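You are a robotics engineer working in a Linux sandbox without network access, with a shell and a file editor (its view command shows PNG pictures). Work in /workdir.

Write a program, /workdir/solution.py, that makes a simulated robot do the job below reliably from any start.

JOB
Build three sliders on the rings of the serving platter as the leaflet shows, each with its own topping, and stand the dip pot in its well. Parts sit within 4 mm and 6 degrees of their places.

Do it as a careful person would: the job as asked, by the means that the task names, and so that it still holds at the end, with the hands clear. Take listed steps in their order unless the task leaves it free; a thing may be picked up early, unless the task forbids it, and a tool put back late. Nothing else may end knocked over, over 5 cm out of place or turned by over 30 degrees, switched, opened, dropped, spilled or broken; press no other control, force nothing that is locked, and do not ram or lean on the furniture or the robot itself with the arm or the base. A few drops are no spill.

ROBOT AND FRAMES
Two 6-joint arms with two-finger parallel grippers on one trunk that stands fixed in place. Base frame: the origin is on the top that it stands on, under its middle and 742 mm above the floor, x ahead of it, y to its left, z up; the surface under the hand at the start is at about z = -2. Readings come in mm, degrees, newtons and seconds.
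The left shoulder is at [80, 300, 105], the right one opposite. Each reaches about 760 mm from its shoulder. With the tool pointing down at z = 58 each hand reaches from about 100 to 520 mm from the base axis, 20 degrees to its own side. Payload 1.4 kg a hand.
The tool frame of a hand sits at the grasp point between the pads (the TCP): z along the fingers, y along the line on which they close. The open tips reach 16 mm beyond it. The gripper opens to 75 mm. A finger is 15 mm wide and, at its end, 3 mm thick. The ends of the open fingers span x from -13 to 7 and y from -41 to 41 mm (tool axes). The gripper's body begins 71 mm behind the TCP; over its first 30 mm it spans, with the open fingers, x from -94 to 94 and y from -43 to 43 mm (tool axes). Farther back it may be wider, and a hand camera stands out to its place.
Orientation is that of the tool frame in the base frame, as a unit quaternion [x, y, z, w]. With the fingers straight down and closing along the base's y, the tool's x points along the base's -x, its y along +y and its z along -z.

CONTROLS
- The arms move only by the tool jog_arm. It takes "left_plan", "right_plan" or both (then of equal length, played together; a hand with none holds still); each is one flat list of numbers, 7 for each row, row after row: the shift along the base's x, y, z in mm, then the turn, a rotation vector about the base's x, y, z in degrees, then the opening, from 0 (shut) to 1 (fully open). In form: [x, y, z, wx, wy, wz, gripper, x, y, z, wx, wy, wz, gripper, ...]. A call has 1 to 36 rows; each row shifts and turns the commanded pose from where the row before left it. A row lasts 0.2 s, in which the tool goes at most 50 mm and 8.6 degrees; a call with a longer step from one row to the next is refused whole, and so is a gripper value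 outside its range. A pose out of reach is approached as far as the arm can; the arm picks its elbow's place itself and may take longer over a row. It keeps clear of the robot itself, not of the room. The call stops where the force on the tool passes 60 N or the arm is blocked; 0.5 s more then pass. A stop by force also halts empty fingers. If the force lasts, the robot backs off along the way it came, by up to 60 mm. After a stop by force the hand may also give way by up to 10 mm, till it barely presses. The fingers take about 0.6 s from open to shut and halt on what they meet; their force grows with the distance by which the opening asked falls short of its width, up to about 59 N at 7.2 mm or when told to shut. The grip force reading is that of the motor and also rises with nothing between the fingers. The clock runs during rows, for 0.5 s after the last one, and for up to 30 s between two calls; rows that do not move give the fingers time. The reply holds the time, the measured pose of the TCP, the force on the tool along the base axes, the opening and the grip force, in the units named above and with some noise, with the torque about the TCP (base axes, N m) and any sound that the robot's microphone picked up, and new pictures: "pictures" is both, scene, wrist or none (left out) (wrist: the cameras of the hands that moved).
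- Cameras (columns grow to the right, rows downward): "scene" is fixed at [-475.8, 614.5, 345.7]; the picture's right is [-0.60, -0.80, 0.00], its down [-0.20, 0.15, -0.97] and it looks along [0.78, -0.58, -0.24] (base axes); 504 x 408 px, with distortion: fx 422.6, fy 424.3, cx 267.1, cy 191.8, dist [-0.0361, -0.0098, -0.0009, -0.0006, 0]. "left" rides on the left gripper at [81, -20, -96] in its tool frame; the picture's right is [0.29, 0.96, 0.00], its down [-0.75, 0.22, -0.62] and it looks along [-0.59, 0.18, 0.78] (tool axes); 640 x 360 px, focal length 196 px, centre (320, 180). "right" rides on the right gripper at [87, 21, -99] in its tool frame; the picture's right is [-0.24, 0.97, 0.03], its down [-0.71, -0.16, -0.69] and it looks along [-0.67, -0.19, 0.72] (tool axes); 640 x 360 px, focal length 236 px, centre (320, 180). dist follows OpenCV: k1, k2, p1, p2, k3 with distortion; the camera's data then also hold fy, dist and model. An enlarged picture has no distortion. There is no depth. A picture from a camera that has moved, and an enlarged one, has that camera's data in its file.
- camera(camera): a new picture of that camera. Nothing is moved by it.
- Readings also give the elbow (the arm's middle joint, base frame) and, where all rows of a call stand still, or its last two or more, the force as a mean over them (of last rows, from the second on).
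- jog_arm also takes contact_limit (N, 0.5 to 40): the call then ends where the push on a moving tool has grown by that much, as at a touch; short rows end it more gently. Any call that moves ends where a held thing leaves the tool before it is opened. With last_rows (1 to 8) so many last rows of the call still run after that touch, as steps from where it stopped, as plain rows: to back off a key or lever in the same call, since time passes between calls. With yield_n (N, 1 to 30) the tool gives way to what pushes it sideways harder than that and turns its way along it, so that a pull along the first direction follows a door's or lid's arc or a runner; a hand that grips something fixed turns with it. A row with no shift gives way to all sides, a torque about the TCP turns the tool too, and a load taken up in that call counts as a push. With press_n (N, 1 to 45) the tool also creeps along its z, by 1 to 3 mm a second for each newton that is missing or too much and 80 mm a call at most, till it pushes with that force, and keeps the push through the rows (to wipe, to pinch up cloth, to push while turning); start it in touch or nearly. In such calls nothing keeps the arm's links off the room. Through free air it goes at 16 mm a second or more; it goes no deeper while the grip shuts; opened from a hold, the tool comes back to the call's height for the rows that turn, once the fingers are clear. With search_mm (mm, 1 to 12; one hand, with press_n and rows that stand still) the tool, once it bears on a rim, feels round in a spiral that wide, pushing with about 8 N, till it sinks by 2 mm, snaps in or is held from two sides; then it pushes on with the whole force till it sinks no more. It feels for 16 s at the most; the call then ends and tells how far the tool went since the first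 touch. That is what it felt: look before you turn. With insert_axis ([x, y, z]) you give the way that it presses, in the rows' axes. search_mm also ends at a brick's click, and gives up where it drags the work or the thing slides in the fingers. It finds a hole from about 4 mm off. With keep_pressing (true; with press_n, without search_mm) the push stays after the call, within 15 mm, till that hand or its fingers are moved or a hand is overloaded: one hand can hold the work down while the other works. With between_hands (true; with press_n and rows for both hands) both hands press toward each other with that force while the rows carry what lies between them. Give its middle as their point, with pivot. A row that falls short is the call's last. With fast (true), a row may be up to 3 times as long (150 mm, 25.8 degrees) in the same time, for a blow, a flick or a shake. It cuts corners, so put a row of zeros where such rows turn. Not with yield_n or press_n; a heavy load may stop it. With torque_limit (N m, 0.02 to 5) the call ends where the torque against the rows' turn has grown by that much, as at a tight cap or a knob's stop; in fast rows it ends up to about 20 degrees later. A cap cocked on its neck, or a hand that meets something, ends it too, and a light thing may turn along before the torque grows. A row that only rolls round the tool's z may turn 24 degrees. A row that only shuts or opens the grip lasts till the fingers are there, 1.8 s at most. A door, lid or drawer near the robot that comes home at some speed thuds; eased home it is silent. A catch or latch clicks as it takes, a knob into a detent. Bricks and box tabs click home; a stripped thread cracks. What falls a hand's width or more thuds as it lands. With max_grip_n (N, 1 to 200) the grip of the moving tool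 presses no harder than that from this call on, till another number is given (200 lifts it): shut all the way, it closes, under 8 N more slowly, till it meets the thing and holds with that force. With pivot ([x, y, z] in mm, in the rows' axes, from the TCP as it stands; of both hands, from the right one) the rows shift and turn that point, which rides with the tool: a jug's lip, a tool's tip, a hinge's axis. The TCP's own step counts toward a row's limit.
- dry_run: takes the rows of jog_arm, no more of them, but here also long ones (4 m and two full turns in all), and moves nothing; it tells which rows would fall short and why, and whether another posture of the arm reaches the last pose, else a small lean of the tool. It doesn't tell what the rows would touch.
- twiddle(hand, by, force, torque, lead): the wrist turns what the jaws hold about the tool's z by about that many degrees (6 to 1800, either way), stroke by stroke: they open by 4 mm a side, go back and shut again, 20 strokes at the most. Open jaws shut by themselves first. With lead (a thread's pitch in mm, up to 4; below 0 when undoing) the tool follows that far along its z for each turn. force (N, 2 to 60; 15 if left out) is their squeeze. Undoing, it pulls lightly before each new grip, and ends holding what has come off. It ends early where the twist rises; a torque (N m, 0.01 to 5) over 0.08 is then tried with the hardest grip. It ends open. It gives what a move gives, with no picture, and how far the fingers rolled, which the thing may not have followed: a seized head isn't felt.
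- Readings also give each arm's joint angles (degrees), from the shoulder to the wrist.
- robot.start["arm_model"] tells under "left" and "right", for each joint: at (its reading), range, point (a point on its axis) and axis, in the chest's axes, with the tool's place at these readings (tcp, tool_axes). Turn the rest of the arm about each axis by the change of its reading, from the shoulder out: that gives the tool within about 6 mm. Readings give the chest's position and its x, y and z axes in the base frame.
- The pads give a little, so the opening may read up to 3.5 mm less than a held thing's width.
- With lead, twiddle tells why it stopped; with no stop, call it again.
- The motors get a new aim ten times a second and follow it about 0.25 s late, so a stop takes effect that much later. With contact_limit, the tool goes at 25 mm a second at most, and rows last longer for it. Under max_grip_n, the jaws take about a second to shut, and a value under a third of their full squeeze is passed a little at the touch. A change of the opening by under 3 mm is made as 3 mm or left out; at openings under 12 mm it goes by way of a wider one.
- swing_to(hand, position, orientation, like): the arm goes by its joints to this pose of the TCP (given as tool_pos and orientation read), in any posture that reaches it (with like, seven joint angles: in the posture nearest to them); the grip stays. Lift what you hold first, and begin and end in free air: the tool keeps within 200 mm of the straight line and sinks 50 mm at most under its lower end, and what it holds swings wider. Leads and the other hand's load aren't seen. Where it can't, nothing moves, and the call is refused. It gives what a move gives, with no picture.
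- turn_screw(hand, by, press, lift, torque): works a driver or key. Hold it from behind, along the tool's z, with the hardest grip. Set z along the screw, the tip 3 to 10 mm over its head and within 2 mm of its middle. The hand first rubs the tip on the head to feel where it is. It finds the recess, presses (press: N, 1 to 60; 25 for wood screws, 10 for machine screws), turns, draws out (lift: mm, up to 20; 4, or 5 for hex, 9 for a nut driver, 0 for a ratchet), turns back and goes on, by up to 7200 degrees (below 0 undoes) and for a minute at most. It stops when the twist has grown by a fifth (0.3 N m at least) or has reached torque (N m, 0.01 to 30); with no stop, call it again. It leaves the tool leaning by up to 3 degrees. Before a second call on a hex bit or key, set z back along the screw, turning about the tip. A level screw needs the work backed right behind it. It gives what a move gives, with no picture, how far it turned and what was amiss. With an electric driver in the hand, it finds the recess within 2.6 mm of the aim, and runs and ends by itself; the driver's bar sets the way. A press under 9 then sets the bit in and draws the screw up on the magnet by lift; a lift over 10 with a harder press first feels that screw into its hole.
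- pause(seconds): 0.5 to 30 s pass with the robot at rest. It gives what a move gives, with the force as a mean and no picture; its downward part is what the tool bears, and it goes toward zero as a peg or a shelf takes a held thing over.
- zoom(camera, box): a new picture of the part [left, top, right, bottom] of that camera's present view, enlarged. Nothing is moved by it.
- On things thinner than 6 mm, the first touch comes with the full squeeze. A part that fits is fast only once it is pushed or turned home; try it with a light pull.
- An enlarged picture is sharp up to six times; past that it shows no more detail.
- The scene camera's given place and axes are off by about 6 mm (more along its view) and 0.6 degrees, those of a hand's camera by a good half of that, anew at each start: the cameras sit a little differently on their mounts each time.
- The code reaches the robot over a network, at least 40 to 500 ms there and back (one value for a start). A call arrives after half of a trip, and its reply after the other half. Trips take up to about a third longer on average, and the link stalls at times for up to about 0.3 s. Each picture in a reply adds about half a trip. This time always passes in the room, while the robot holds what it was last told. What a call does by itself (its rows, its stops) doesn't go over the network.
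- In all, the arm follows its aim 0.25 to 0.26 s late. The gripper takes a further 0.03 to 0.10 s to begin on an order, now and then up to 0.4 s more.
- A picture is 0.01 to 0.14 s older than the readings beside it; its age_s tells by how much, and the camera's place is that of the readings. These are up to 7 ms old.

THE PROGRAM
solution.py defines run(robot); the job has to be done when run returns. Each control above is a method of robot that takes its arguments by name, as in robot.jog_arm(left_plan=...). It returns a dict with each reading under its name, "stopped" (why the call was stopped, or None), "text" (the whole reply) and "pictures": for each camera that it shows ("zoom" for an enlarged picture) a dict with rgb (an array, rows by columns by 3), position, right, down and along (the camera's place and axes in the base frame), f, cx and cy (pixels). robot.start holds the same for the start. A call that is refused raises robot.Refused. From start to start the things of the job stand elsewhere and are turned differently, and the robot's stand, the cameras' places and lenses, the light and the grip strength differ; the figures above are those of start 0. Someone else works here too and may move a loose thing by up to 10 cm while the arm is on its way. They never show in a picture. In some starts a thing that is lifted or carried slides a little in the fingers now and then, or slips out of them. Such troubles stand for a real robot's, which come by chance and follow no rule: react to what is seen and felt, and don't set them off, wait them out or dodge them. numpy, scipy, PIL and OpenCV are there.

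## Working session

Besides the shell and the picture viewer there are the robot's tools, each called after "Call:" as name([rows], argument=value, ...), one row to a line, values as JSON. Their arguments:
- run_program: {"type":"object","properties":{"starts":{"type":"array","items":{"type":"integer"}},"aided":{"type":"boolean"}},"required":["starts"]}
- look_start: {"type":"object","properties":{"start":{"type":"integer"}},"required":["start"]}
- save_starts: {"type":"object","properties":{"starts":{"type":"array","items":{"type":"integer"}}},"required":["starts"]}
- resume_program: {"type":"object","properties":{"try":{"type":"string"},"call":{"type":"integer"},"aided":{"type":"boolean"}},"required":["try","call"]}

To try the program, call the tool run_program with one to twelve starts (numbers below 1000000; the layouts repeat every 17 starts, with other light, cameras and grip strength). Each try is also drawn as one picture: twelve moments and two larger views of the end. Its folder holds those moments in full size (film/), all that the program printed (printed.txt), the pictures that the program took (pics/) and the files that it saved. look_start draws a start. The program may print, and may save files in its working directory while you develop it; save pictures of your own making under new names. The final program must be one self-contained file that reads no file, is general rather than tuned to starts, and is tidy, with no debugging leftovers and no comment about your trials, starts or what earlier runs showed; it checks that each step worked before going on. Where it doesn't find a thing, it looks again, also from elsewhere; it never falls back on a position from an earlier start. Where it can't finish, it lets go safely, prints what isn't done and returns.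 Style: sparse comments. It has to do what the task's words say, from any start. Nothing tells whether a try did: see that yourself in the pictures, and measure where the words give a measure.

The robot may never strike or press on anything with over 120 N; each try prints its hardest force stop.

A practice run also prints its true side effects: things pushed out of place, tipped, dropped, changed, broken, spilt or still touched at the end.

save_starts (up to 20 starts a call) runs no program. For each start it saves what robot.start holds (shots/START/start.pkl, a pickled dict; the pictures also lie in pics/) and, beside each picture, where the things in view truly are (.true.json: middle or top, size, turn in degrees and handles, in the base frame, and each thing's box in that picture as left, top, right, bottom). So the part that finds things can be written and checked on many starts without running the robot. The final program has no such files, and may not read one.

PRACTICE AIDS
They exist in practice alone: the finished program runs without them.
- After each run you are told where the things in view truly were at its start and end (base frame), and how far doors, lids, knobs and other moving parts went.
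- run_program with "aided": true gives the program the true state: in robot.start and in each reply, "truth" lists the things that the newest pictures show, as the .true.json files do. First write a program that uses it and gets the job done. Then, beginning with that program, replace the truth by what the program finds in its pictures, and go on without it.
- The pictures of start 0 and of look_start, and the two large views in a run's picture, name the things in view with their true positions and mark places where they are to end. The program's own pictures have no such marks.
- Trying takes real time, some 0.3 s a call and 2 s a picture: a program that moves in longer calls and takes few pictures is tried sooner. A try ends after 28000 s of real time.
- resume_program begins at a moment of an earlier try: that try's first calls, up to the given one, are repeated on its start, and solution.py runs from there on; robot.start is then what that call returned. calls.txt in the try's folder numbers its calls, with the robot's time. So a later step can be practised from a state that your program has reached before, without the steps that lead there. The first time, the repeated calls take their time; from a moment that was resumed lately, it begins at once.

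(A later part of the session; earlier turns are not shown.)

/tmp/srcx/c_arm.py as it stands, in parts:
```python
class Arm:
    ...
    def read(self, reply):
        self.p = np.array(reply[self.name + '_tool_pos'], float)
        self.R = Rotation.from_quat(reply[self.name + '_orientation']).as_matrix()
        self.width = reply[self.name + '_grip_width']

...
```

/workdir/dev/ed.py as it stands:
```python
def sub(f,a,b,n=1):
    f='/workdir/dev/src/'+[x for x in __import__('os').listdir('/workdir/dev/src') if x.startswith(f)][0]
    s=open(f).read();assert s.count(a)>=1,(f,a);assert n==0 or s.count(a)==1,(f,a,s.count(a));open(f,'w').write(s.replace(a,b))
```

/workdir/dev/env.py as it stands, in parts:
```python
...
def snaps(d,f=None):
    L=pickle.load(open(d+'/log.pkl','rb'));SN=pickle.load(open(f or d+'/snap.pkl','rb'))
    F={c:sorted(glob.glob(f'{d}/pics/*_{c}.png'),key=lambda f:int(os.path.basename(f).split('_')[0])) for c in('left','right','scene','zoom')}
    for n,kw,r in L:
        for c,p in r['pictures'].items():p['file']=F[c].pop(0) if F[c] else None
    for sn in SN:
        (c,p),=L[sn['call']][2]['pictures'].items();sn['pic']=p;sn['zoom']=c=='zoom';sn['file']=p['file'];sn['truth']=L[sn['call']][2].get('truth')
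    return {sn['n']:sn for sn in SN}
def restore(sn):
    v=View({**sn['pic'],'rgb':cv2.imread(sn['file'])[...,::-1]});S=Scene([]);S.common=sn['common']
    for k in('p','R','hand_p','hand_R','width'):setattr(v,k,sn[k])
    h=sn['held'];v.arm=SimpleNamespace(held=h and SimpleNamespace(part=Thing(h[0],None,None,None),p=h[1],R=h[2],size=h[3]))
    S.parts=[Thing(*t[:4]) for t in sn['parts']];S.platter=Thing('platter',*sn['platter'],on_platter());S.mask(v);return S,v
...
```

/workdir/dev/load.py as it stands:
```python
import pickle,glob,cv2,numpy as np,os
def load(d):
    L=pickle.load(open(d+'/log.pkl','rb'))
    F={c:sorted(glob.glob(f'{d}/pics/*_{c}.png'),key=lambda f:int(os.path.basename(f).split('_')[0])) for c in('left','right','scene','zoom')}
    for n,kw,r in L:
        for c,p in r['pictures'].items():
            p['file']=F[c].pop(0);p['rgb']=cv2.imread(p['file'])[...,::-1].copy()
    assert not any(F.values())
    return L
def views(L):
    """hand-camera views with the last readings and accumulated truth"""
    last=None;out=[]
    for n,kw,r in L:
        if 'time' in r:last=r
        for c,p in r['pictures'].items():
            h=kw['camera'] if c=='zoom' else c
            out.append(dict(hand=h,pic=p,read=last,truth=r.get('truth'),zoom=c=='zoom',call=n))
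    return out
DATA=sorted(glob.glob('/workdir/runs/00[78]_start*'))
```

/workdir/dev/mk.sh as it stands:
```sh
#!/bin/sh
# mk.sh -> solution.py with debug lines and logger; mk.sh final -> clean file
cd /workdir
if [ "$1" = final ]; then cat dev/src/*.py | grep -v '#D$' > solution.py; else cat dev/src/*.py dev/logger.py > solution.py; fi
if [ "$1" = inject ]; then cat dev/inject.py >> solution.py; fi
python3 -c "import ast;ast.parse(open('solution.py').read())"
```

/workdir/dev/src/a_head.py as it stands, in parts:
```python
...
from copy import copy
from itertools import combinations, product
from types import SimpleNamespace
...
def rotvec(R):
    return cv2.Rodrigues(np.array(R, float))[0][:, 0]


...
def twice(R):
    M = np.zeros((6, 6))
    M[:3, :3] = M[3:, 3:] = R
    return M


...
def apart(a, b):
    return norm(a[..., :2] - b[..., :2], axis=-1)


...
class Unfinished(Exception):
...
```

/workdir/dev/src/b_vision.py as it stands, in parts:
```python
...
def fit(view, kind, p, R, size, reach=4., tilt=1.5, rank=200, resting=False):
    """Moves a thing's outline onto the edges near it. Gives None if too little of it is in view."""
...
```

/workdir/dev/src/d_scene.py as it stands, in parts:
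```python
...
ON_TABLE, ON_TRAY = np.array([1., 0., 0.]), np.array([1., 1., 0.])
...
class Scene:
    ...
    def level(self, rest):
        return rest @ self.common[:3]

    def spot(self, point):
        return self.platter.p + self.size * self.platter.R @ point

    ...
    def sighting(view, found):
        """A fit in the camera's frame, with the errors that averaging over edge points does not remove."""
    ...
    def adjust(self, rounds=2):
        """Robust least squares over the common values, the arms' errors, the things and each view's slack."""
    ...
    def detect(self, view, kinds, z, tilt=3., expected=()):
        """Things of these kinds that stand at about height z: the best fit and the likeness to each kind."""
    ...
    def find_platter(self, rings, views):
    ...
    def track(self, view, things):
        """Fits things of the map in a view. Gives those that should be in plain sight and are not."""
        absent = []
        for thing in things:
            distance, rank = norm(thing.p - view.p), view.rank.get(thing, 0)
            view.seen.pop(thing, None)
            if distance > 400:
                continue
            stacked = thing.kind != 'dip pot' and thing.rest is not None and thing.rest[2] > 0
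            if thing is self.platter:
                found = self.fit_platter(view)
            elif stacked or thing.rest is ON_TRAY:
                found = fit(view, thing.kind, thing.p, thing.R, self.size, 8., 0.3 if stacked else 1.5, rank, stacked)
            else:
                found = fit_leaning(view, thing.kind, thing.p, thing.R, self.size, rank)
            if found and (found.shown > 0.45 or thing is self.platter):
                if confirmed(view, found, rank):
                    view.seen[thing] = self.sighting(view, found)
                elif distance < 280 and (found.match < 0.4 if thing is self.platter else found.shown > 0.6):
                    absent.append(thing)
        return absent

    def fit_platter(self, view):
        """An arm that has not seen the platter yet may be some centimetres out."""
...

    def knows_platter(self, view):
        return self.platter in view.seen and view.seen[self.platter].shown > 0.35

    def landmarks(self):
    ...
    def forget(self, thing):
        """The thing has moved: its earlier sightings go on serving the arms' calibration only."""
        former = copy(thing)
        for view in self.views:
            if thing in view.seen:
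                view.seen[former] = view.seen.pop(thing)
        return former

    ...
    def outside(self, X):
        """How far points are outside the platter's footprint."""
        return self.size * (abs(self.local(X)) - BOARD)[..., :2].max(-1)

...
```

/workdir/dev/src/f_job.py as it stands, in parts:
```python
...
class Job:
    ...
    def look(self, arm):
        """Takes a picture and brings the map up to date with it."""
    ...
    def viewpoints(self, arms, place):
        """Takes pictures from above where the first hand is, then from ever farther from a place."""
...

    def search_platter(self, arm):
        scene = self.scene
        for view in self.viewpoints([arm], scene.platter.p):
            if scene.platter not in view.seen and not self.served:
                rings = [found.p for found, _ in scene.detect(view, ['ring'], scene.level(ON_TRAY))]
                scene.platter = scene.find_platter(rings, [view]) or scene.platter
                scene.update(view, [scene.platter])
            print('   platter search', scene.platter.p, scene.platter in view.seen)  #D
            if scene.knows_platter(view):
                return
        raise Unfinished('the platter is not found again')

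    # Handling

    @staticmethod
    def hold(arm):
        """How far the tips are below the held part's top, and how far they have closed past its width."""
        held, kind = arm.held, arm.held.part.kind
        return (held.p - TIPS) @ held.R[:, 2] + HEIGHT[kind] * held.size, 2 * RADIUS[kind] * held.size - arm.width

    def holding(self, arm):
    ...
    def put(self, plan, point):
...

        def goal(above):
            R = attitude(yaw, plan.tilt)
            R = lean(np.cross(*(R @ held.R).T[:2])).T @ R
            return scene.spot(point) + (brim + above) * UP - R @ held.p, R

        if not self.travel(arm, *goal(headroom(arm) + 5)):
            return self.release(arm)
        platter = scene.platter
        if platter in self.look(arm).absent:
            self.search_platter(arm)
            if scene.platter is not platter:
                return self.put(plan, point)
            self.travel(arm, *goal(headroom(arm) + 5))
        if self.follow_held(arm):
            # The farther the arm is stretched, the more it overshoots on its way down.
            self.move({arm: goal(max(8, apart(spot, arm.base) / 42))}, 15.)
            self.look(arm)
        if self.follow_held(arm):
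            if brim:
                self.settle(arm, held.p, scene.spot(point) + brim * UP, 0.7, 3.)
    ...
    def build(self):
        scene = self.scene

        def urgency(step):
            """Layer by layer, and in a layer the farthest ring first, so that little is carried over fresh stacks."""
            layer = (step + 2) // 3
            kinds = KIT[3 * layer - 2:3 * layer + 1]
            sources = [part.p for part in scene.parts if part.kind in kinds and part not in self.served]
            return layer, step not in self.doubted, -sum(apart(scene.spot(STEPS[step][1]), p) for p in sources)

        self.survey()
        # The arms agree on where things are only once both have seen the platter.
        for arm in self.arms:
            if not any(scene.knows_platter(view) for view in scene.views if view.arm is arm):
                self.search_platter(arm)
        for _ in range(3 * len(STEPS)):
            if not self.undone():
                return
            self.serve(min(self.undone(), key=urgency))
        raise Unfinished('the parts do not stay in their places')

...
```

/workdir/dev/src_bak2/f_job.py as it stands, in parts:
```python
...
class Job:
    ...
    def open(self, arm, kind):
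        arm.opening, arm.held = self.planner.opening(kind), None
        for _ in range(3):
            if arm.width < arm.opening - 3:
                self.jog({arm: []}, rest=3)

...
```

View /workdir/dev/m1.png

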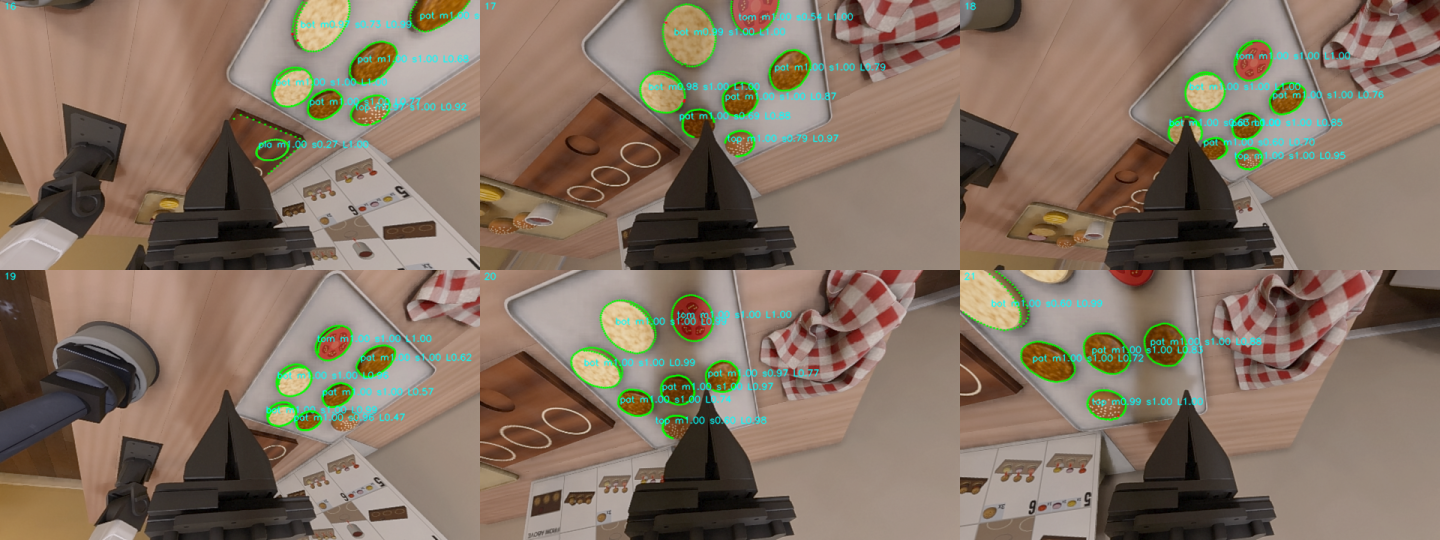

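```bash
cd /workdir && export OMP_NUM_THREADS=1 OPENBLAS_NUM_THREADS=1 && cat > dev/t98.py <<'EOF'
# far platter fits
from env import *
import io,contextlib
rows=[]
for d in sorted(glob.glob('/workdir/runs/05[12]_*')):
    SN=snaps(d)
    for n,sn in SN.items():
        if sn['zoom']:continue
        dist=norm(sn['platter'][0]-sn['p'])
        if dist<330 or dist>620:continue
        S,v=restore(sn);v.arm.name=sn['arm'];p0=S.platter.p
        with contextlib.redirect_stdout(io.StringIO()):a=S.fit_platter(v)
        if not a:continue
        s=S.sighting(v,a);ax=twice(v.R);miss=np.r_[a.p-p0,rotvec(a.R@S.platter.R.T)];ray=(p0-v.p)/dist
        rows.append((dist,a.match,a.shown,norm(np.cross(a.p-p0,ray)),(a.p-p0)@ray,miss@ax@s.weight@ax.T@miss,sum(S.outside(t.p)<0 for t in S.parts)))
rows=np.array(rows)
for lo,hi in((330,400),(400,460),(460,520),(520,620)):
  for few in(1,0):
    r=rows[(rows[:,0]>=lo)&(rows[:,0]<hi)&((rows[:,6]<2)==few)];print(lo,hi,few,len(r))
    if len(r):print(np.percentile(r[:,1:6],[2,50,98],0).T.round(2).tolist())
EOF
cd dev; timeout 500 python t98.py
```

```text
330 400 1 13
[[0.87, 0.99, 1.0], [0.27, 0.57, 0.95], [0.01, 0.04, 0.66], [-1.3, 0.15, 0.55], [0.13, 0.43, 0.91]]
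330 400 0 27
[[0.86, 1.0, 1.0], [0.09, 0.16, 0.32], [0.02, 0.18, 0.73], [-1.35, 0.06, 1.33], [0.04, 0.47, 3.1]]
400 460 1 3
[[0.85, 0.98, 0.98], [0.21, 0.57, 0.98], [0.4, 0.42, 0.6], [-0.47, 0.21, 0.37], [6.47, 8.0, 8.85]]
400 460 0 8
[[0.83, 0.92, 1.0], [0.09, 0.13, 0.28], [0.21, 1.05, 1.65], [-1.44, 0.17, 2.74], [1.11, 15.51, 34.83]]
460 520 1 3
[[0.97, 0.98, 1.0], [0.11, 0.15, 0.74], [0.3, 0.36, 0.45], [0.06, 0.08, 0.14], [1.87, 1.92, 12.54]]
460 520 0 3
[[0.91, 0.95, 0.98], [0.17, 0.24, 0.26], [0.48, 0.53, 1.54], [0.68, 1.85, 3.21], [4.24, 6.6, 39.8]]
520 620 1 4
[[0.68, 0.95, 1.0], [0.21, 0.78, 0.97], [0.48, 0.66, 1.18], [-0.41, 0.06, 1.06], [2.35, 12.44, 45.35]]
520 620 0 2
[[0.83, 0.87, 0.91], [0.13, 0.13, 0.13], [0.86, 1.39, 1.91], [0.51, 1.74, 2.97], [2.55, 9.11, 15.66]]
```

```bash
cd /workdir && export OMP_NUM_THREADS=1 OPENBLAS_NUM_THREADS=1 && python - <<'EOF'
import sys; sys.path.insert(0,'/workdir/dev')
from ed import sub
sub('d', "            if distance > 400:\n", "            if distance > (550 if thing is self.platter else 400):\n")
sub('d', '''    def knows_platter(self, view):
        return self.platter in view.seen and view.seen[self.platter].shown > 0.35
''', '''    def shows_platter(self, view):
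        return self.platter in view.seen and view.seen[self.platter].shown > 0.35

    def knows_platter(self, arm):
        return any(self.shows_platter(view) for view in self.views if view.arm is arm)

    def refind_platter(self, view):
        """Finds the bare platter by its rings. If the arm has seen it elsewhere before, it has been moved."""
        rings = [found.p for found, _ in self.detect(view, ['ring'], self.level(ON_TRAY))]
        if guess := self.find_platter(rings, [view]):
            if self.knows_platter(view.arm):
                self.forget(self.platter)
                self.platter.p, self.platter.R = guess.p, guess.R
            view.seen[self.platter] = self.sighting(view, fit(view, 'platter', guess.p, guess.R, self.size, 8.))
            self.adjust(4)
''')
s=open('dev/src/f_job.py').read()
a=s.index('    def search_platter');b=s.index('    # Handling')
s=s[:a]+'''    def search_platter(self, arm):
        scene = self.scene
        for view in islice(self.viewpoints([arm], scene.platter.p), 10):
            if scene.platter not in view.seen and not self.served:
                scene.refind_platter(view)
            print('   platter search', scene.platter.p, scene.platter in view.seen)  #D
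            if scene.shows_platter(view):
                return True
        return False

'''+s[b:]
open('dev/src/f_job.py','w').write(s)
sub('f', '''        platter = scene.platter
        if platter in self.look(arm).absent:
            self.search_platter(arm)
            if scene.platter is not platter:
''', '''        if scene.platter in self.look(arm).absent:
            if not self.search_platter(arm):
                raise Unfinished('the platter is not found again')
            if apart(scene.spot(point), spot) > 10:
''')
sub('f', "if not any(scene.knows_platter(view) for view in scene.views if view.arm is arm):", "if not scene.knows_platter(arm):")
sub('a', "from itertools import combinations, product", "from itertools import combinations, islice, product")
EOF
sh dev/mk.sh; ls -d runs/05[12]_* | timeout 570 xargs -P2 -n4 python3 dev/t90.py dev/src | sort | cut -c1-210
```

```text
051_start489 13 platter [278.5 180.8  12. ] off [ 0.7 -0.3  0.9] dsize 0.08 base [-11.8  -0.5   0.7] [11.8  0.5 -0.2] l:0.3 0.2 0.4 0.8 0.9 0.9 0.6 r:0.2 0.9? 0.7
051_start493 0 platter [271.2  77.4  16.4] off [ 0.3 -0.4 -0.7] dsize -0.12 base [ 4.   1.4 -0.5] [-4.  -1.4 -0.4] l:0.1 0.1 0.5 0.8 0.5 0.8 r:0.3 0.8 0.7
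051_start495 2 platter [ 301.6 -191.8   13.8] off [-0.4  0.6  1. ] dsize -0.39 base [ 1.4 -2.  -0.2] [-1.4  2.   0.1] l:0.7 0.6 r:0.4 0.2 0.8 0.9 0.8 0.6
051_start496 3 platter [ 352.7 -206.1   20.3] off [-0.5  1.1  1.6] dsize -0.59 base [-0.2 -0.4 -0.7] [ 0.2  0.4 -0.8] l:0.9 0.9 r:0.4 0.2 0.5 0.9 0.8 0.8 0.9
051_start497 4 platter [310.6  51.9  18.5] off [-0.3 -0.4 -0.2] dsize -0.45 base [-4.8  1.9 -0.7] [ 4.8 -1.9 -0.6] l:0.1 0.1 0.4 0.8 0.5 1.0 r:0.1 0.4 0.7 0.9
051_start498 5 platter [239.5 116.7  18.4] off [ 0.3 -0.1 -0.8] dsize 0.05 base [-2.3  0.  -0.4] [ 2.3 -0.  -0.9] l:0.3 0.7 0.6 0.6 r:0.3 0.8 0.7
051_start499 6 platter [249.6  42.5  17. ] off [0.1 0.3 0.4] dsize -0.11 base [-0.6 -0.6 -1. ] [0.6 0.6 0.2] l:0.3 0.7 0.6 0.7 r:0.1 0.5 0.8 0.7
051_start500 7 platter [236.   23.9  16. ] off [ 0.1 -0.1 -0.2] dsize 0.04 base [-7.2 -1.1 -0.7] [ 7.2  1.1 -0. ] l:0.1 0.5 0.6 0.7 r:0.2 0.7 0.6 0.7
051_start501 8 platter [320.  130.9  18.9] off [0.5 0.4 0.1] dsize -0.28 base [ 8.3  0.8 -1.3] [-8.3 -0.8  0.1] l:0.6 0.3 0.7 0.9 1.0 0.4 0.8 r:0.4 0.6? 0.9
051_start502 9 platter [308.2 -80.8  13.8] off [-0.4  0.4  0.5] dsize -0.1 base [ 3.9  2.5 -0.6] [-3.9 -2.5  0.6] l:0.1 0.1 0.4 0.7 0.9 r:0.2 0.1 0.5 1.0 0.5 0.9
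051_start506 13 platter [279.  180.5  12.6] off [ 1.7 -0.3  0.6] dsize 0.3 base [-11.7  -0.2   0.8] [11.7  0.2 -0.4] l:0.2 0.2 0.5 0.8 0.9 0.4 r:1.0? 0.5
052_start494 1 platter [248.7  14.3  15.6] off [-0.6  0.1  0.5] dsize -0.03 base [-4.5 -1.4  0.6] [ 4.5  1.4 -0.9] l:0.3 0.8 0.6 r:0.3 0.7 0.8 0.8
052_start503 10 platter [281.7 -51.1  15.5] off [ 0.7  0.1 -0.8] dsize -0.1 base [ 6.6 -1.4 -0.1] [-6.6  1.4  0. ] l:0.5 0.6 0.8 r:0.2 0.2 0.4 0.8 0.5 0.7
052_start504 11 platter [220.7 123.   18.3] off [-0.3 -0.1 -0.3] dsize -0.04 base [ 5.   2.  -1.5] [-5.  -2.   0.2] l:0.1 0.2 0.5 0.8 0.9 0.5 r:1.0 0.4
052_start505 12 platter [221.4  60.7  12.4] off [-1.  -0.6  1.3] dsize -0.54 base [-5.   0.3  0.7] [ 5.  -0.3 -0.3] l:0.2 0.4 0.7 0.3 r:1.0 0.3
052_start507 14 platter [338.4   5.7  16.7] off [-2.5 -1.8  1.5] dsize -0.75 base [-5.2  2.2  0.4] [ 5.2 -2.2 -0.9] l:0.3 0.3 0.5 0.9 0.5 1.0 r:0.1 0.2 0.8 0.4 0.9
052_start508 15 platter [290.3 137.2  14.8] off [-0.4 -0.6  0.5] dsize -0.25 base [-1.9  3.1 -0.4] [ 1.9 -3.1  0.3] l:0.2 0.2 0.5 0.8 0.9 0.6 r:0.5 0.9 0.9
052_start509 16 platter [295.5  60.9  16.6] off [0.7 0.2 0.4] dsize 0.13 base [-6.7  1.2  0.7] [ 6.7 -1.2 -1.3] l:0.1 0.3 0.7 0.4 0.7 r:0.5 0.8 0.9
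052_start510 0 platter [270.3  77.   16.7] off [ 0.1 -0.2 -0.4] dsize -0.02 base [ 2.9  1.  -0. ] [-2.9 -1.  -1. ] l:0.3 0.7 0.4 0.7 r:0.8 0.6
052_start511 1 platter [249.8  14.   14.7] off [ 0.3 -0.4  0.1] dsize -0.0 base [-4.  -1.2  0.6] [ 4.   1.2 -0.7] l:0.2? 0.8 0.5 r:0.2 0.6 0.8 0.6
052_start512 2 platter [ 302.  -191.8   13.7] off [-0.3  0.9  0.8] dsize -0.4 base [ 0.3 -1.3  0.2] [-0.3  1.3 -0.3] l:0.9? 0.4 r:0.3 0.2 0.8 1.0 0.7 0.7
052_start513 3 platter [ 352.9 -205.2   19.8] off [ 0.2 -0.2 -0.2] dsize -0.09 base [-0.9  0.2 -0.8] [ 0.9 -0.2 -0.5] l:0.8 r:0.5 0.4 0.6 0.9 0.8 0.8 1.0
052_start514 4 platter [310.3  51.4  18.3] off [-0.4 -0.5 -0.6] dsize -0.42 base [-4.9  1.6 -0.4] [ 4.9 -1.6 -0.8] l:0.1 0.1 0.4 0.8 0.5 1.0 r:0.1 0.3 0.7 0.4 1.0
```

```bash
cd /workdir && ls dev/src && wc -l dev/src/*.py && cat dev/mk.sh && ls runs | tail -5 && cat dev/src/f_job.py
```

```text
a_head.py
b_vision.py
c_arm.py
d_scene.py
e_plan.py
f_job.py
  135 dev/src/a_head.py
  267 dev/src/b_vision.py
  105 dev/src/c_arm.py
  431 dev/src/d_scene.py
  172 dev/src/e_plan.py
  556 dev/src/f_job.py
 1666 total
#!/bin/sh
# mk.sh -> solution.py with debug lines and logger; mk.sh final -> clean file
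cd /workdir
if [ "$1" = final ]; then cat dev/src/*.py | grep -v '#D$' > solution.py; else cat dev/src/*.py dev/logger.py > solution.py; fi
if [ "$1" = inject ]; then cat dev/inject.py >> solution.py; fi
python3 -c "import ast;ast.parse(open('solution.py').read())"
052_start510
052_start511
052_start512
052_start513
052_start514
# Stations of a hand: degrees outward, reach and height.
SURVEY = [(25, 290, 140), (10, 290, 140), (15, 160, 145), (0, 160, 145), (-45, 160, 145), (-25, 290, 140)]
SEARCH = [(30, 340, 135), (-10, 220, 140), (-50, 280, 140), (-70, 220, 140), (-40, 340, 135), (0, 340, 135),
          (40, 220, 140), (-20, 160, 145), (-15, 340, 135), (20, 220, 140), (-65, 350, 135), (-90, 200, 140)]
PARKED, READY = (35, 180, 145), (0, 250, 140)
MEETING = np.array([290., 0., 220.])
SQUEEZE = {'dip pot': 9., 'bottom bun': 1.5, 'tomato': 1.5, 'top bun': 1.5}


class Job:
    def __init__(self, robot):
        self.robot = robot
        self.arms = [Arm(name, robot.start) for name in ('left', 'right')]
        self.scene = Scene(self.arms)
        self.planner = Planner(self.scene)
        self.active, self.served, self.doubted, self.wedged = self.arms[0], {}, {}, set()

    # Moving

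    def jog(self, steps, rest=1, **options):
        plans = {arm.name + '_plan': [float(v) for row in rows + [[0] * 6] * rest for v in (*row, arm.opening / 75)]
                 for arm, rows in steps.items()}
        reply = readings = self.robot.jog_arm(**plans, **options)
        if reply['stopped']:
            # Fingers that have lost their part need this long to show it.
            readings = self.robot.pause(seconds=1.5)
        for arm in self.arms:
            arm.read(readings)
            arm.last_view = None
        if reply['stopped'] or any('reach' in k or 'sound' in k for k in reply): print('   !!', reply['stopped'], [(k, v) for k, v in reply.items() if 'reach' in k or 'sound' in k])  #D
        return reply

    def move(self, goals, stride=42., **options):
        """Moves hands to true poses, by at most stride mm a row."""
        ends = {arm: arm.reading_within_reach(*pose) for arm, pose in goals.items()}
        for n in range(1, 35):
            steps = {}
            for arm, end in ends.items():
                poses = sweep(arm, arm.p, arm.R, *end, n)
                steps[arm] = [np.r_[q - p, rotvec(S @ R.T) / DEG] for (p, R), (q, S) in zip(poses, poses[1:])]
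            if all(norm(row[:3]) <= stride and norm(row[3:]) <= 8.4 for rows in steps.values() for row in rows):
                return self.jog(steps, **options)
        self.move({arm: sweep(arm, *arm.pose(), *pose, 2)[1] for arm, pose in goals.items()}, stride)
        return self.move(goals, stride, **options)

    def settle(self, arm, point, target, across, above):
        """Steps a point of the hand down to just above a target. Single rows are the arm's most exact moves."""
        last, aim = np.zeros(2), arm.p[2]
        for attempt in range(14):
            p, R = arm.pose()
            miss = target - p - R @ point
            gap, off = -miss[2], norm(miss[:2])
            print('      settle', -miss)  #D
            if gap < above and off < across * (1 if gap > 0 else 1.6) + 0.1 * max(attempt - 3, 0):
                return True
            if arm.p[2] > aim + 7 or (arm.held and not self.holding(arm)):
                break
            height = max(gap / 2 - 1, 0.6 * above) + 0.7 * min(off, 2)
            shift = np.r_[miss[:2], min(height - gap, 0)] if gap > 0 else 2.5 * UP
            overshot = gap > 0 and miss[:2] @ last < -0.4 * last @ last
            shift = shift / max(2 if overshot else 1, norm(shift) / 8)
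            self.jog({arm: [arm.nudge(shift)]}, rest=0)
            last, aim = miss[:2] * (off > 1), aim + shift[2]
        return False

    def travel(self, arm, p, R):
        """Up, over and down to a pose. False if the held part is lost on the way."""
        start_p, start_R = arm.pose()
        height = self.planner.travel_height(arm, p, R)
        legs = [(np.r_[p[:2], max(height, p[2])], R)]
        if start_p[2] < height - 3:
            legs.insert(0, (np.r_[start_p[:2], height + 2], start_R))
        if p[2] < height - 3:
            legs.append((p, R))
        for pose in legs:
            for _ in range(3):
                stopped = self.move({arm: pose}, 28. if arm.held else 42.)['stopped']
                print('      travel', pose[0], arm.pose()[0] - pose[0], arm.width)  #D
                if arm.held and not self.holding(arm):
                    return False
                if norm(arm.pose()[0] - pose[0]) < 8:
                    break
                if stopped and 'left the tool' not in stopped:
                    raise Unfinished(f'the {arm.name} arm is blocked')
        return True

    def park(self, arm):
        p, R = arm.station(*PARKED)
        if norm(arm.pose()[0] - p) > 30:
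            self.travel(arm, p, R)

    def make_room(self, arm):
        self.park(self.arms[arm is self.arms[0]])
        self.active = arm

    # Looking

    def close_up(self, arm, point):
        """An enlarged picture round a point of the tool frame."""
        view = View(self.robot.start['pictures'][arm.name])
        view.p, view.R = arm.eye, arm.eye_axes
        half = np.array([16, 9]) * round(view.f / 26)
        middle = np.clip(view.project(point), half, view.cover.shape[::-1] - half).astype(int)
        return self.robot.zoom(camera=arm.name, box=np.r_[middle - half, middle + half].tolist())['pictures']['zoom']

    def look(self, arm):
        """Takes a picture and brings the map up to date with it."""
        scene = self.scene
        view = scene.add(arm, self.robot.camera(camera=arm.name)['pictures'][arm.name])
        view.absent = scene.update(view, scene.landmarks())
        print('   look', len(scene.views), [t.kind[:3] for t in view.seen], 'absent', [t.kind for t in view.absent], view.slack[:3], round(scene.size, 4))  #D
        for part in view.absent:
            if part in scene.parts and (found := scene.discover(view, [part.kind])):
                print('   moved', part.kind, part.p, found.p)  #D
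                scene.parts[scene.parts.index(part)] = found
        for old in scene.views[:-1]:
            old.image = old.cover = None
        return view

    def inspect(self, arm, part):
        """Measures a part in a close view. False if it has moved; one that is not there goes off the map."""
        scene, before, (p, R) = self.scene, part.p, arm.pose()
        if part not in scene.parts:
            return False
        view = scene.add(arm, self.close_up(arm, (part.p + HEIGHT[part.kind] / 2 * UP - p) @ R))
        if part.rest is None and part.kind != 'dip pot':
            scene.find_rest(view, part)
        scene.update(view, [part])
        print('   inspect', len(scene.views), part.kind, part in view.seen, part.p - before, view.slack[:3])  #D
        if part not in view.seen:
            scene.parts.remove(part)
        elif part.kind == 'dip pot' and scene.sighted(view, view.seen[part])[1][2, 2] < np.cos(4.5 * DEG):
            part.rest = None
            scene.adjust()
        return part in view.seen and apart(part.p, before) < 10

    def calibrate_cameras(self):
        views = {arm: [] for arm in self.arms}
        for station in reversed(SURVEY):
            self.move({arm: arm.station(*station) for arm in self.arms}, rest=2)
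            for arm in self.arms:
                view = View(self.close_up(arm, TIPS))
                view.p, view.R = arm.stated_eye, arm.eye_axes
                views[arm].append(view)
        for arm in self.arms:
            shift, score = fingertips(views[arm], arm.width)
            print('   tips', arm.name, shift, round(score, 2))  #D
            if score < 0.25:
                raise Unfinished(f'the {arm.name} camera does not show the fingertips')
            arm.eye = arm.stated_eye + shift

    def survey(self):
        scene = self.scene
        self.calibrate_cameras()
        for arm in self.arms:
            scene.add(arm, self.robot.start['pictures'][arm.name])
            arm.opening = 0.
        for station in SURVEY:
            reply = self.move({arm: arm.station(*station) for arm in self.arms}, rest=2, pictures='wrist')
            for arm in self.arms:
                scene.add(arm, reply['pictures'][arm.name])
        stations = list(SEARCH)
        while True:
            self.move({arm: arm.station(*PARKED) for arm in self.arms})
            missing = scene.take_stock()
            print('stock', missing, scene.common[:3], scene.size)  #D
            if not missing:
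                scene.learn_looks()
                return scene.find_trays()
            if not stations:
                raise Unfinished('not found: ' + ', '.join(missing))
            for arm in self.arms:
                for station in stations[:3]:
                    reply = self.move({arm: arm.station(*station)}, rest=2, pictures='wrist')
                    scene.add(arm, reply['pictures'][arm.name])
                self.move({arm: arm.station(*PARKED)})
            del stations[:3]

    def viewpoints(self, arms, place):
        """Takes pictures from above where the first hand is, then from ever farther from a place."""
        p, R = arms[0].pose()
        stops = [(arm, arm.station(*station)) for arm in arms for station in SURVEY + SEARCH]
        stops.sort(key=lambda stop: apart(stop[1][0], place) + 100 * (stop[0] is not arms[0]))
        for arm, pose in [(arms[0], (np.r_[p[:2], 135], R))] + stops:
            self.make_room(arm)
            self.travel(arm, *pose)
            yield self.look(arm)

    def search_parts(self):
        scene, arms = self.scene, self.arms if self.active is self.arms[0] else self.arms[::-1]
        for view in self.viewpoints(arms, self.active.p):
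            while (kinds := scene.missing()) and (found := scene.discover(view, either_way_up(kinds))):
                print('   found', found.kind, found.p, found.R[:, 2])  #D
                scene.parts.append(found)
                self.doubt(self.tops_near(found.p, 85))
            if not scene.missing():
                return
        raise Unfinished('not found again: ' + ', '.join(scene.missing()))

    def search_platter(self, arm):
        scene = self.scene
        for view in islice(self.viewpoints([arm], scene.platter.p), 10):
            if scene.platter not in view.seen and not self.served:
                scene.refind_platter(view)
            print('   platter search', scene.platter.p, scene.platter in view.seen)  #D
            if scene.shows_platter(view):
                return True
        return False

    # Handling

    @staticmethod
    def hold(arm):
        """How far the tips are below the held part's top, and how far they have closed past its width."""
        held, kind = arm.held, arm.held.part.kind
        return (held.p - TIPS) @ held.R[:, 2] + HEIGHT[kind] * held.size, 2 * RADIUS[kind] * held.size - arm.width

    def holding(self, arm):
        depth, pinch = self.hold(arm)
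        return depth > 0 and -5 < pinch < 20

    def grasp(self, arm, part):
        arm.opening, across = 0., 2 * RADIUS[part.kind] * self.scene.size
        for _ in range(2):
            self.jog({arm: []}, rest=4, max_grip_n=SQUEEZE.get(OVERTURNED.get(part.kind, part.kind), 3.))
        print('   width', part.kind, round(arm.width - across, 1))  #D
        (p, R), squash = arm.pose(), np.diag([1, min(1, (arm.width + 1) / across), 1])
        foot, bias = (part.p - p) @ R * [1, 0, 1], np.array([0.55, 0.45 * arm.side, 0])
        arm.held = SimpleNamespace(part=part, size=self.scene.size, p=foot - bias, R=squash @ R.T @ part.R, bias=bias,
                                   home=(part.p, R))

    def release(self, arm):
        """Opens the fingers and lifts them clear of the part."""
        kind, (depth, pinch) = arm.held.part.kind, self.hold(arm)
        if pinch > depth + 4:
            # The tips may rest on top of the part and would drag it as they open.
            print('   !! lift first', depth, pinch)  #D
            self.jog({arm: [arm.nudge(5 * UP)]})
        arm.opening, arm.held = self.planner.opening(kind), None
        for _ in range(4):
            if arm.width < arm.opening - 3:
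                self.jog({arm: []}, rest=3)
        self.rise(arm, HEIGHT[kind] + 16)

    def rise(self, arm, by):
        p, R = arm.pose()
        for _ in range(3):
            if arm.pose()[0][2] < p[2] + by - 6:
                self.move({arm: (p + by * UP, R)}, 12.)

    def see_held(self, arm):
        """Fits the held part in a close view: its seeming shift in the hand, and its axes."""
        held = arm.held
        view = self.scene.add(arm, self.close_up(arm, held.p + HEIGHT[held.part.kind] / 2 * held.R[:, 2]))
        self.scene.update(view, [])  #D
        p, R = view.hand_p + view.hand_R @ (held.p + held.bias), view.hand_R @ held.R
        best, result = 0, (np.zeros(3), held.R)
        for reach, tilt, doubt in (3., 0.2, 0), (12., 0.2, 0.05), (12., 10., 0.18):
            found = fit(view, held.part.kind, p, R, held.size, reach, tilt)
            if confirmed(view, found) and found.match - doubt > best:
                best, result = found.match - doubt, ((found.p - p) @ view.hand_R, view.hand_R.T @ found.R)
        if not best: print('   held part not seen', arm.width)  #D
        return result

    def follow_held(self, arm, lifted=True):
        """Notes where the part has been pushed or has slid to in the fingers. False if it has left them."""
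        held, down = arm.held, -arm.pose()[1][2] * [1, 0, 1]
        if self.holding(arm):
            shift, R = self.see_held(arm)
            # The distance from the camera is too uncertain to count in full.
            ray, aside = held.p - HEIGHT[held.part.kind] / 2 * down - arm.eye, np.cross([0, 1, 0], down)
            sunk = solve(np.column_stack([down, ray, [0, 1, 0]]), shift)[0]
            step = aside * (shift @ (0.78 * aside + 0.31 * down))
            print('   held', held.p, 'raw', shift, 'along', round(sunk if lifted else step @ aside, 1), rotvec(R @ inv(held.R)) / DEG, arm.width)  #D
            if lifted and (sunk > 2 or norm(R[:, 2] - held.R[:, 2]) > 5 * DEG):
                step, held.R = sunk * down, R
                print('   slid')  #D
            held.p, held.bias = held.p + step, held.bias + shift - step
        return self.holding(arm)

    def grip_pose(self, plan, above):
        part = plan.part
        axes = lean(part.R[:, 2]) if part.R[2, 2] < np.cos(5 * DEG) else np.eye(3)
        p, R = self.planner.grip_pose(part.kind, part.p, axes, plan.yaw, plan.tilt)
        return p + above * axes[:, 2], R

    def hover(self, plan):
        """Brings the open fingers over the part. False if it has moved away."""
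        arm, part = plan.arm, plan.part
        over = HEIGHT[part.kind] * self.scene.size - TIP_HEIGHT.get(part.kind, 2.5)
        self.make_room(arm)
        arm.opening = self.planner.opening(part.kind)
        self.travel(arm, *self.grip_pose(plan, max(over + 16, 36)))
        self.look(arm)
        return self.inspect(arm, part)

    def pick(self, plan):
        """Takes up the part that the hand hovers over. False if it is not held afterwards."""
        scene, arm, part = self.scene, plan.arm, plan.part
        over = HEIGHT[part.kind] * scene.size - TIP_HEIGHT.get(part.kind, 2.5)
        self.move({arm: self.grip_pose(plan, over + 6)}, 15.)
        if not self.inspect(arm, part):
            return False
        p, R = self.grip_pose(plan, over + 1)
        self.settle(arm, TIPS, p + R @ TIPS, 2.2, 9.)
        self.move({arm: self.grip_pose(plan, 4.)}, 15.)
        if not self.inspect(arm, part):
            return False
        p, R = self.grip_pose(plan, -1.2)
        if not self.settle(arm, TIPS, p + R @ TIPS, 1.6, 2.2):
            return False
        self.grasp(arm, part)
        scene.parts.remove(part)
        foot = arm.held.p
        if self.follow_held(arm, lifted=False):
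            # A part that the closing fingers push aside drags what it lies on.
            if norm(arm.held.p - foot) > 1.8:
                self.doubt(self.tops_near(part.p, 25))
            self.rise(arm, 20)
        if not self.follow_held(arm):
            self.release(arm)
        return arm.held is not None

    def hand_over(self, plan):
        """Passes an overturned part to the other hand, which takes it by its top. False if that fails."""
        giver, taker = plan.arm, plan.then.arm
        level = rot([-giver.side * 90 * DEG, 0, 0])
        offered, taker.opening = level @ attitude(0, plan.tilt), 75.
        if all(self.travel(arm, *arm.station(*READY)) for arm in (giver, taker)):
            self.move({giver: (MEETING - offered @ giver.held.p, offered)}, 28.)
            if self.holding(giver):
                self.take_over(giver, taker, plan.then.part, level @ DOWN @ rot(taker.side * 90 * DEG * UP))
            for arm in (giver, taker):
                self.move({arm: arm.station(*READY)}, 28.)
        if giver.held:
            self.put_back(giver)
            return False
        spot = self.scene.spot(plan.stop)
        taker.held.home = spot, attitude(taker.bearing(spot), 0)
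        self.make_room(taker)
        if not self.follow_held(taker):
            self.release(taker)
        return taker.held is not None

    def take_over(self, giver, taker, part, facing):
        scene, held, (p, R) = self.scene, giver.held, giver.pose()
        height, across = HEIGHT[part.kind] * scene.size, 2 * RADIUS[part.kind] * scene.size
        print('   giver', p + R @ held.p, R @ held.R[:, 2], giver.width)  #D
        part.p, part.R = p + R @ (held.p + height * held.R[:, 2]), R @ held.R @ DOWN
        for gap in height + 30, height + 8, 6, 0, 0:
            axes = facing @ lean(part.R[:, 2] @ facing)
            self.move({taker: self.planner.grip_pose(part.kind, part.p + gap * axes[:, 2], axes, 0, 0)}, 15.)
            p, R = taker.pose()
            view = scene.add(taker, self.close_up(taker, (part.p + height / 2 * axes[:, 2] - p) @ R))
            scene.parts.append(part); scene.update(view, []); scene.parts.pop()  #D
            found = fit_widely(view, part.kind, part.p, part.R, scene.size)
            print('   offered', len(scene.views), found and (round(found.match, 2), round(found.shown, 2), (found.p - part.p) @ R, (found.p - p) @ R, found.R[:, 2] @ R / DEG))  #D
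            if found and found.match > 0.55:
                part.p, part.R = found.p, found.R
            elif gap > height:
                return
        part.R = lean(part.R[:, 2])
        # Two full grips at once would dent the thin bun. The giver's lower finger bears the part till it is gripped.
        easing = [(giver, across - 4.5, 2)] * (part.kind == 'bottom bun')
        for arm, opening, rows in easing + [(taker, 0., 2), (giver, across - 1, 6), (giver, 75., 2)]:
            arm.opening = opening
            self.jog({arm: []}, rest=rows, max_grip_n=SQUEEZE[part.kind])
            print('      pass', giver.width - across, taker.width - across)  #D
        giver.held = None
        self.grasp(taker, part)
        p, R = giver.pose()
        self.move({giver: (p - 55 * facing[:, 2], R)}, 15.)
        self.follow_held(taker)

    def put_back(self, arm):
        held, (spot, R) = arm.held, arm.held.home
        if self.travel(arm, spot - R @ held.p + 20 * UP, R):
            self.settle(arm, held.p, spot, 2., 2.8)
        self.release(arm)

    def put(self, plan, point):
        """Sets the held part down at a point of the platter's frame. Gives the part if it is seen there."""
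        scene, arm, held = self.scene, plan.arm, plan.arm.held
        spot, brim = scene.spot(point), max(-point[2], 0) * scene.size
        yaw = self.planner.approach(arm, plan.part, spot, np.eye(3), plan.tilt, spot[2] + 14)[1]
        if yaw is None:
            return self.put_back(arm)

        def goal(above):
            R = attitude(yaw, plan.tilt)
            R = lean(np.cross(*(R @ held.R).T[:2])).T @ R
            return scene.spot(point) + (brim + above) * UP - R @ held.p, R

        if not self.travel(arm, *goal(headroom(arm) + 5)):
            return self.release(arm)
        if scene.platter in self.look(arm).absent:
            if not self.search_platter(arm):
                raise Unfinished('the platter is not found again')
            if apart(scene.spot(point), spot) > 10:
                return self.put(plan, point)
            self.travel(arm, *goal(headroom(arm) + 5))
        if self.follow_held(arm):
            # The farther the arm is stretched, the more it overshoots on its way down.
            self.move({arm: goal(max(8, apart(spot, arm.base) / 42))}, 15.)
            self.look(arm)
        if self.follow_held(arm):
            if brim:
                self.settle(arm, held.p, scene.spot(point) + brim * UP, 0.7, 3.)
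            self.settle(arm, held.p, scene.spot(point), 1., 2.8)
        self.release(arm)
        part = Thing(plan.part.kind, scene.spot(point), np.eye(3), on_platter(point[2]))
        stack = [layer for layer in self.served if apart(layer.p, part.p) < 25]
        scene.parts.append(part)
        self.look(arm)
        seen = self.inspect(arm, part)
        if stack:
            self.check_stack(arm, stack, apart(part.p, scene.spot(point)) if seen else np.inf)
        return part if seen else None

    def check_stack(self, arm, stack, miss):
        """A part that touches down while the hand still moves drags the layers under it along."""
        p, R = arm.pose()
        view = self.scene.add(arm, self.close_up(arm, (stack[0].p - p) @ R))
        drift = self.scene.drift(view, stack[0])
        print('   drift', drift, round(miss, 1))  #D
        if drift is not None and norm(drift) > 1.8:
            for layer in stack:
                self.scene.forget(layer)
                layer.p = layer.p + drift
            if not all(self.sits(layer, self.served[layer], 2.8) for layer in stack):
                return self.doubt(stack)
        if miss > 4.5:
            self.doubt(stack[-1:])

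    # The job

    def below(self, step):
        return [part for part, served in self.served.items() if served == step - 3 > 0]

    def tops_near(self, p, distance):
        return [part for part in self.served if apart(part.p, p) < distance and not self.scene.covered(part)]

    def doubt(self, parts):
        """These served parts may have been knocked, so their steps are taken up again."""
        for part in parts:
            self.doubted[self.served.pop(part)] = self.scene.forget(part)
            print('   !! doubt', part.kind, part.p)  #D

    def middles(self, step):
        """What a step's part is to be centred on, in the platter's frame: its ring and the layer below."""
        point = STEPS[step][1]
        return [point] + [np.r_[self.scene.local(part.p)[:2], point[2]] for part in self.below(step)]

    def sits(self, part, step, tolerance):
        spots = [self.scene.spot(point) for point in self.middles(step)]
        level = abs(part.p[2] - spots[0][2]) < 4 and part.R[2, 2] > np.cos(3.5 * DEG)
        return part.kind == KIT[step] and level and all(apart(part.p, spot) < tolerance for spot in spots)

    def choose(self, kind, point, avoid):
        """Plans the next carry. What is in the way is set aside first, and strays are used before fresh parts."""
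        scene, spot = self.scene, self.scene.spot(point)
        loose = sorted((part for part in scene.parts if part not in self.served), key=lambda part: norm(part.p - spot))
        near = [part for part in loose if apart(part.p, spot) < 62 * scene.size or part in self.wedged]
        suited = [part for part in near if part.kind == kind][:1] or [part for part in loose if part.kind == kind]
        if overturned := [part for part in loose if part.kind in OVERTURNED]:
            plan = self.planner.turn_over(max(overturned, key=scene.top), avoid)
        elif others := [part for part in near if part not in suited]:
            plan = self.planner.aside(max(others, key=scene.top), avoid)
        else:
            plans = {part: self.planner.route(part, spot, avoid) for part in suited}
            plan = plans[min(plans, key=lambda part: plans[part].cost - 50 * (part.rest is not ON_TRAY))]
        if plan.cost > 18 and (first := self.planner.unwedge(plan, avoid)) is not plan:
            print('   !! wedged', plan.part.kind, plan.cost)  #D
            self.wedged.add(plan.part)
            self.doubt(self.tops_near(first.part.p, 1))
            plan = first
        if plan.cost == np.inf:
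            raise Unfinished(f'there is no way to carry the {kind} to its place')
        print('PLAN', kind, point, plan.arm.name, plan.part.p, 'tilt', plan.tilt, 'turn', round(plan.yaw - plan.arm.bearing(plan.part.p)), 'cost', round(plan.cost, 1), plan.stop)  #D
        return plan

    def serve(self, step):
        """Brings a part to its place on the platter, again and again until it is seen there."""
        scene, kind, point = self.scene, KIT[step], np.mean(self.middles(step), 0)
        undone, avoid, tolerance = self.undone(), [], 3.4 if kind == 'dip pot' else 2.6
        for _ in range(12):
            if scene.missing():
                self.search_parts()
            if self.undone() != undone:
                return
            plan = self.choose(kind, point, avoid)
            if not self.hover(plan):
                continue
            part = plan.part
            # A layer that has been shifted may have taken the one below along.
            if plan.stop is None and apart(self.doubted.pop(step, part).p, part.p) > 1.8 and self.below(step):
                return self.doubt(self.below(step))
            if plan.stop is not None or not self.sits(part, step, tolerance - 0.25):
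                if not self.pick(plan):
                    avoid += [(plan.arm, plan.yaw)] * (part in scene.parts)
                    continue
                if part.kind in OVERTURNED:
                    if not self.hand_over(plan):
                        continue
                    plan = plan.then
                part = self.put(plan, point if plan.stop is None else plan.stop)
            print('   placed', kind, part and ((part.p - scene.spot(STEPS[step][1])) @ scene.platter.R, scene.sighted(scene.views[-1], scene.views[-1].seen[part])[1][:2, 2] / DEG))  #D
            if part and self.sits(part, step, tolerance) and self.undone() == undone:
                self.served[part] = step
                return
            if part and plan.stop is None:
                tolerance = min(tolerance + 0.25, 3.4)
        raise Unfinished(f'the {kind} does not come to lie in its place')

    def undone(self):
        return [step for step in range(len(STEPS)) if step not in self.served.values()]

    def build(self):
        scene = self.scene

        def urgency(step):
            """Layer by layer, and in a layer the farthest ring first, so that little is carried over fresh stacks."""
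            layer = (step + 2) // 3
            kinds = KIT[3 * layer - 2:3 * layer + 1]
            sources = [part.p for part in scene.parts if part.kind in kinds and part not in self.served]
            return layer, step not in self.doubted, -sum(apart(scene.spot(STEPS[step][1]), p) for p in sources)

        self.survey()
        # The arms agree on where things are only once both have seen the platter.
        for arm in self.arms:
            if not scene.knows_platter(arm):
                self.search_platter(arm)
        for _ in range(3 * len(STEPS)):
            if not self.undone():
                return
            self.serve(min(self.undone(), key=urgency))
        raise Unfinished('the parts do not stay in their places')

    def withdraw(self):
        for arm in self.arms:
            if arm.held:
                self.put_back(arm)
            self.park(arm)


def run(robot):
    job = Job(robot)
    try:
        job.build()
        print('The platter is complete.')
    except (Unfinished, robot.Refused) as reason:
        print(f'Stopped: {reason}. Not in place:', ', '.join(KIT[step] for step in job.undone()))
    try:
        job.withdraw()
    except (Unfinished, robot.Refused) as reason:
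        print(f'The hands are not clear: {reason}.')
```

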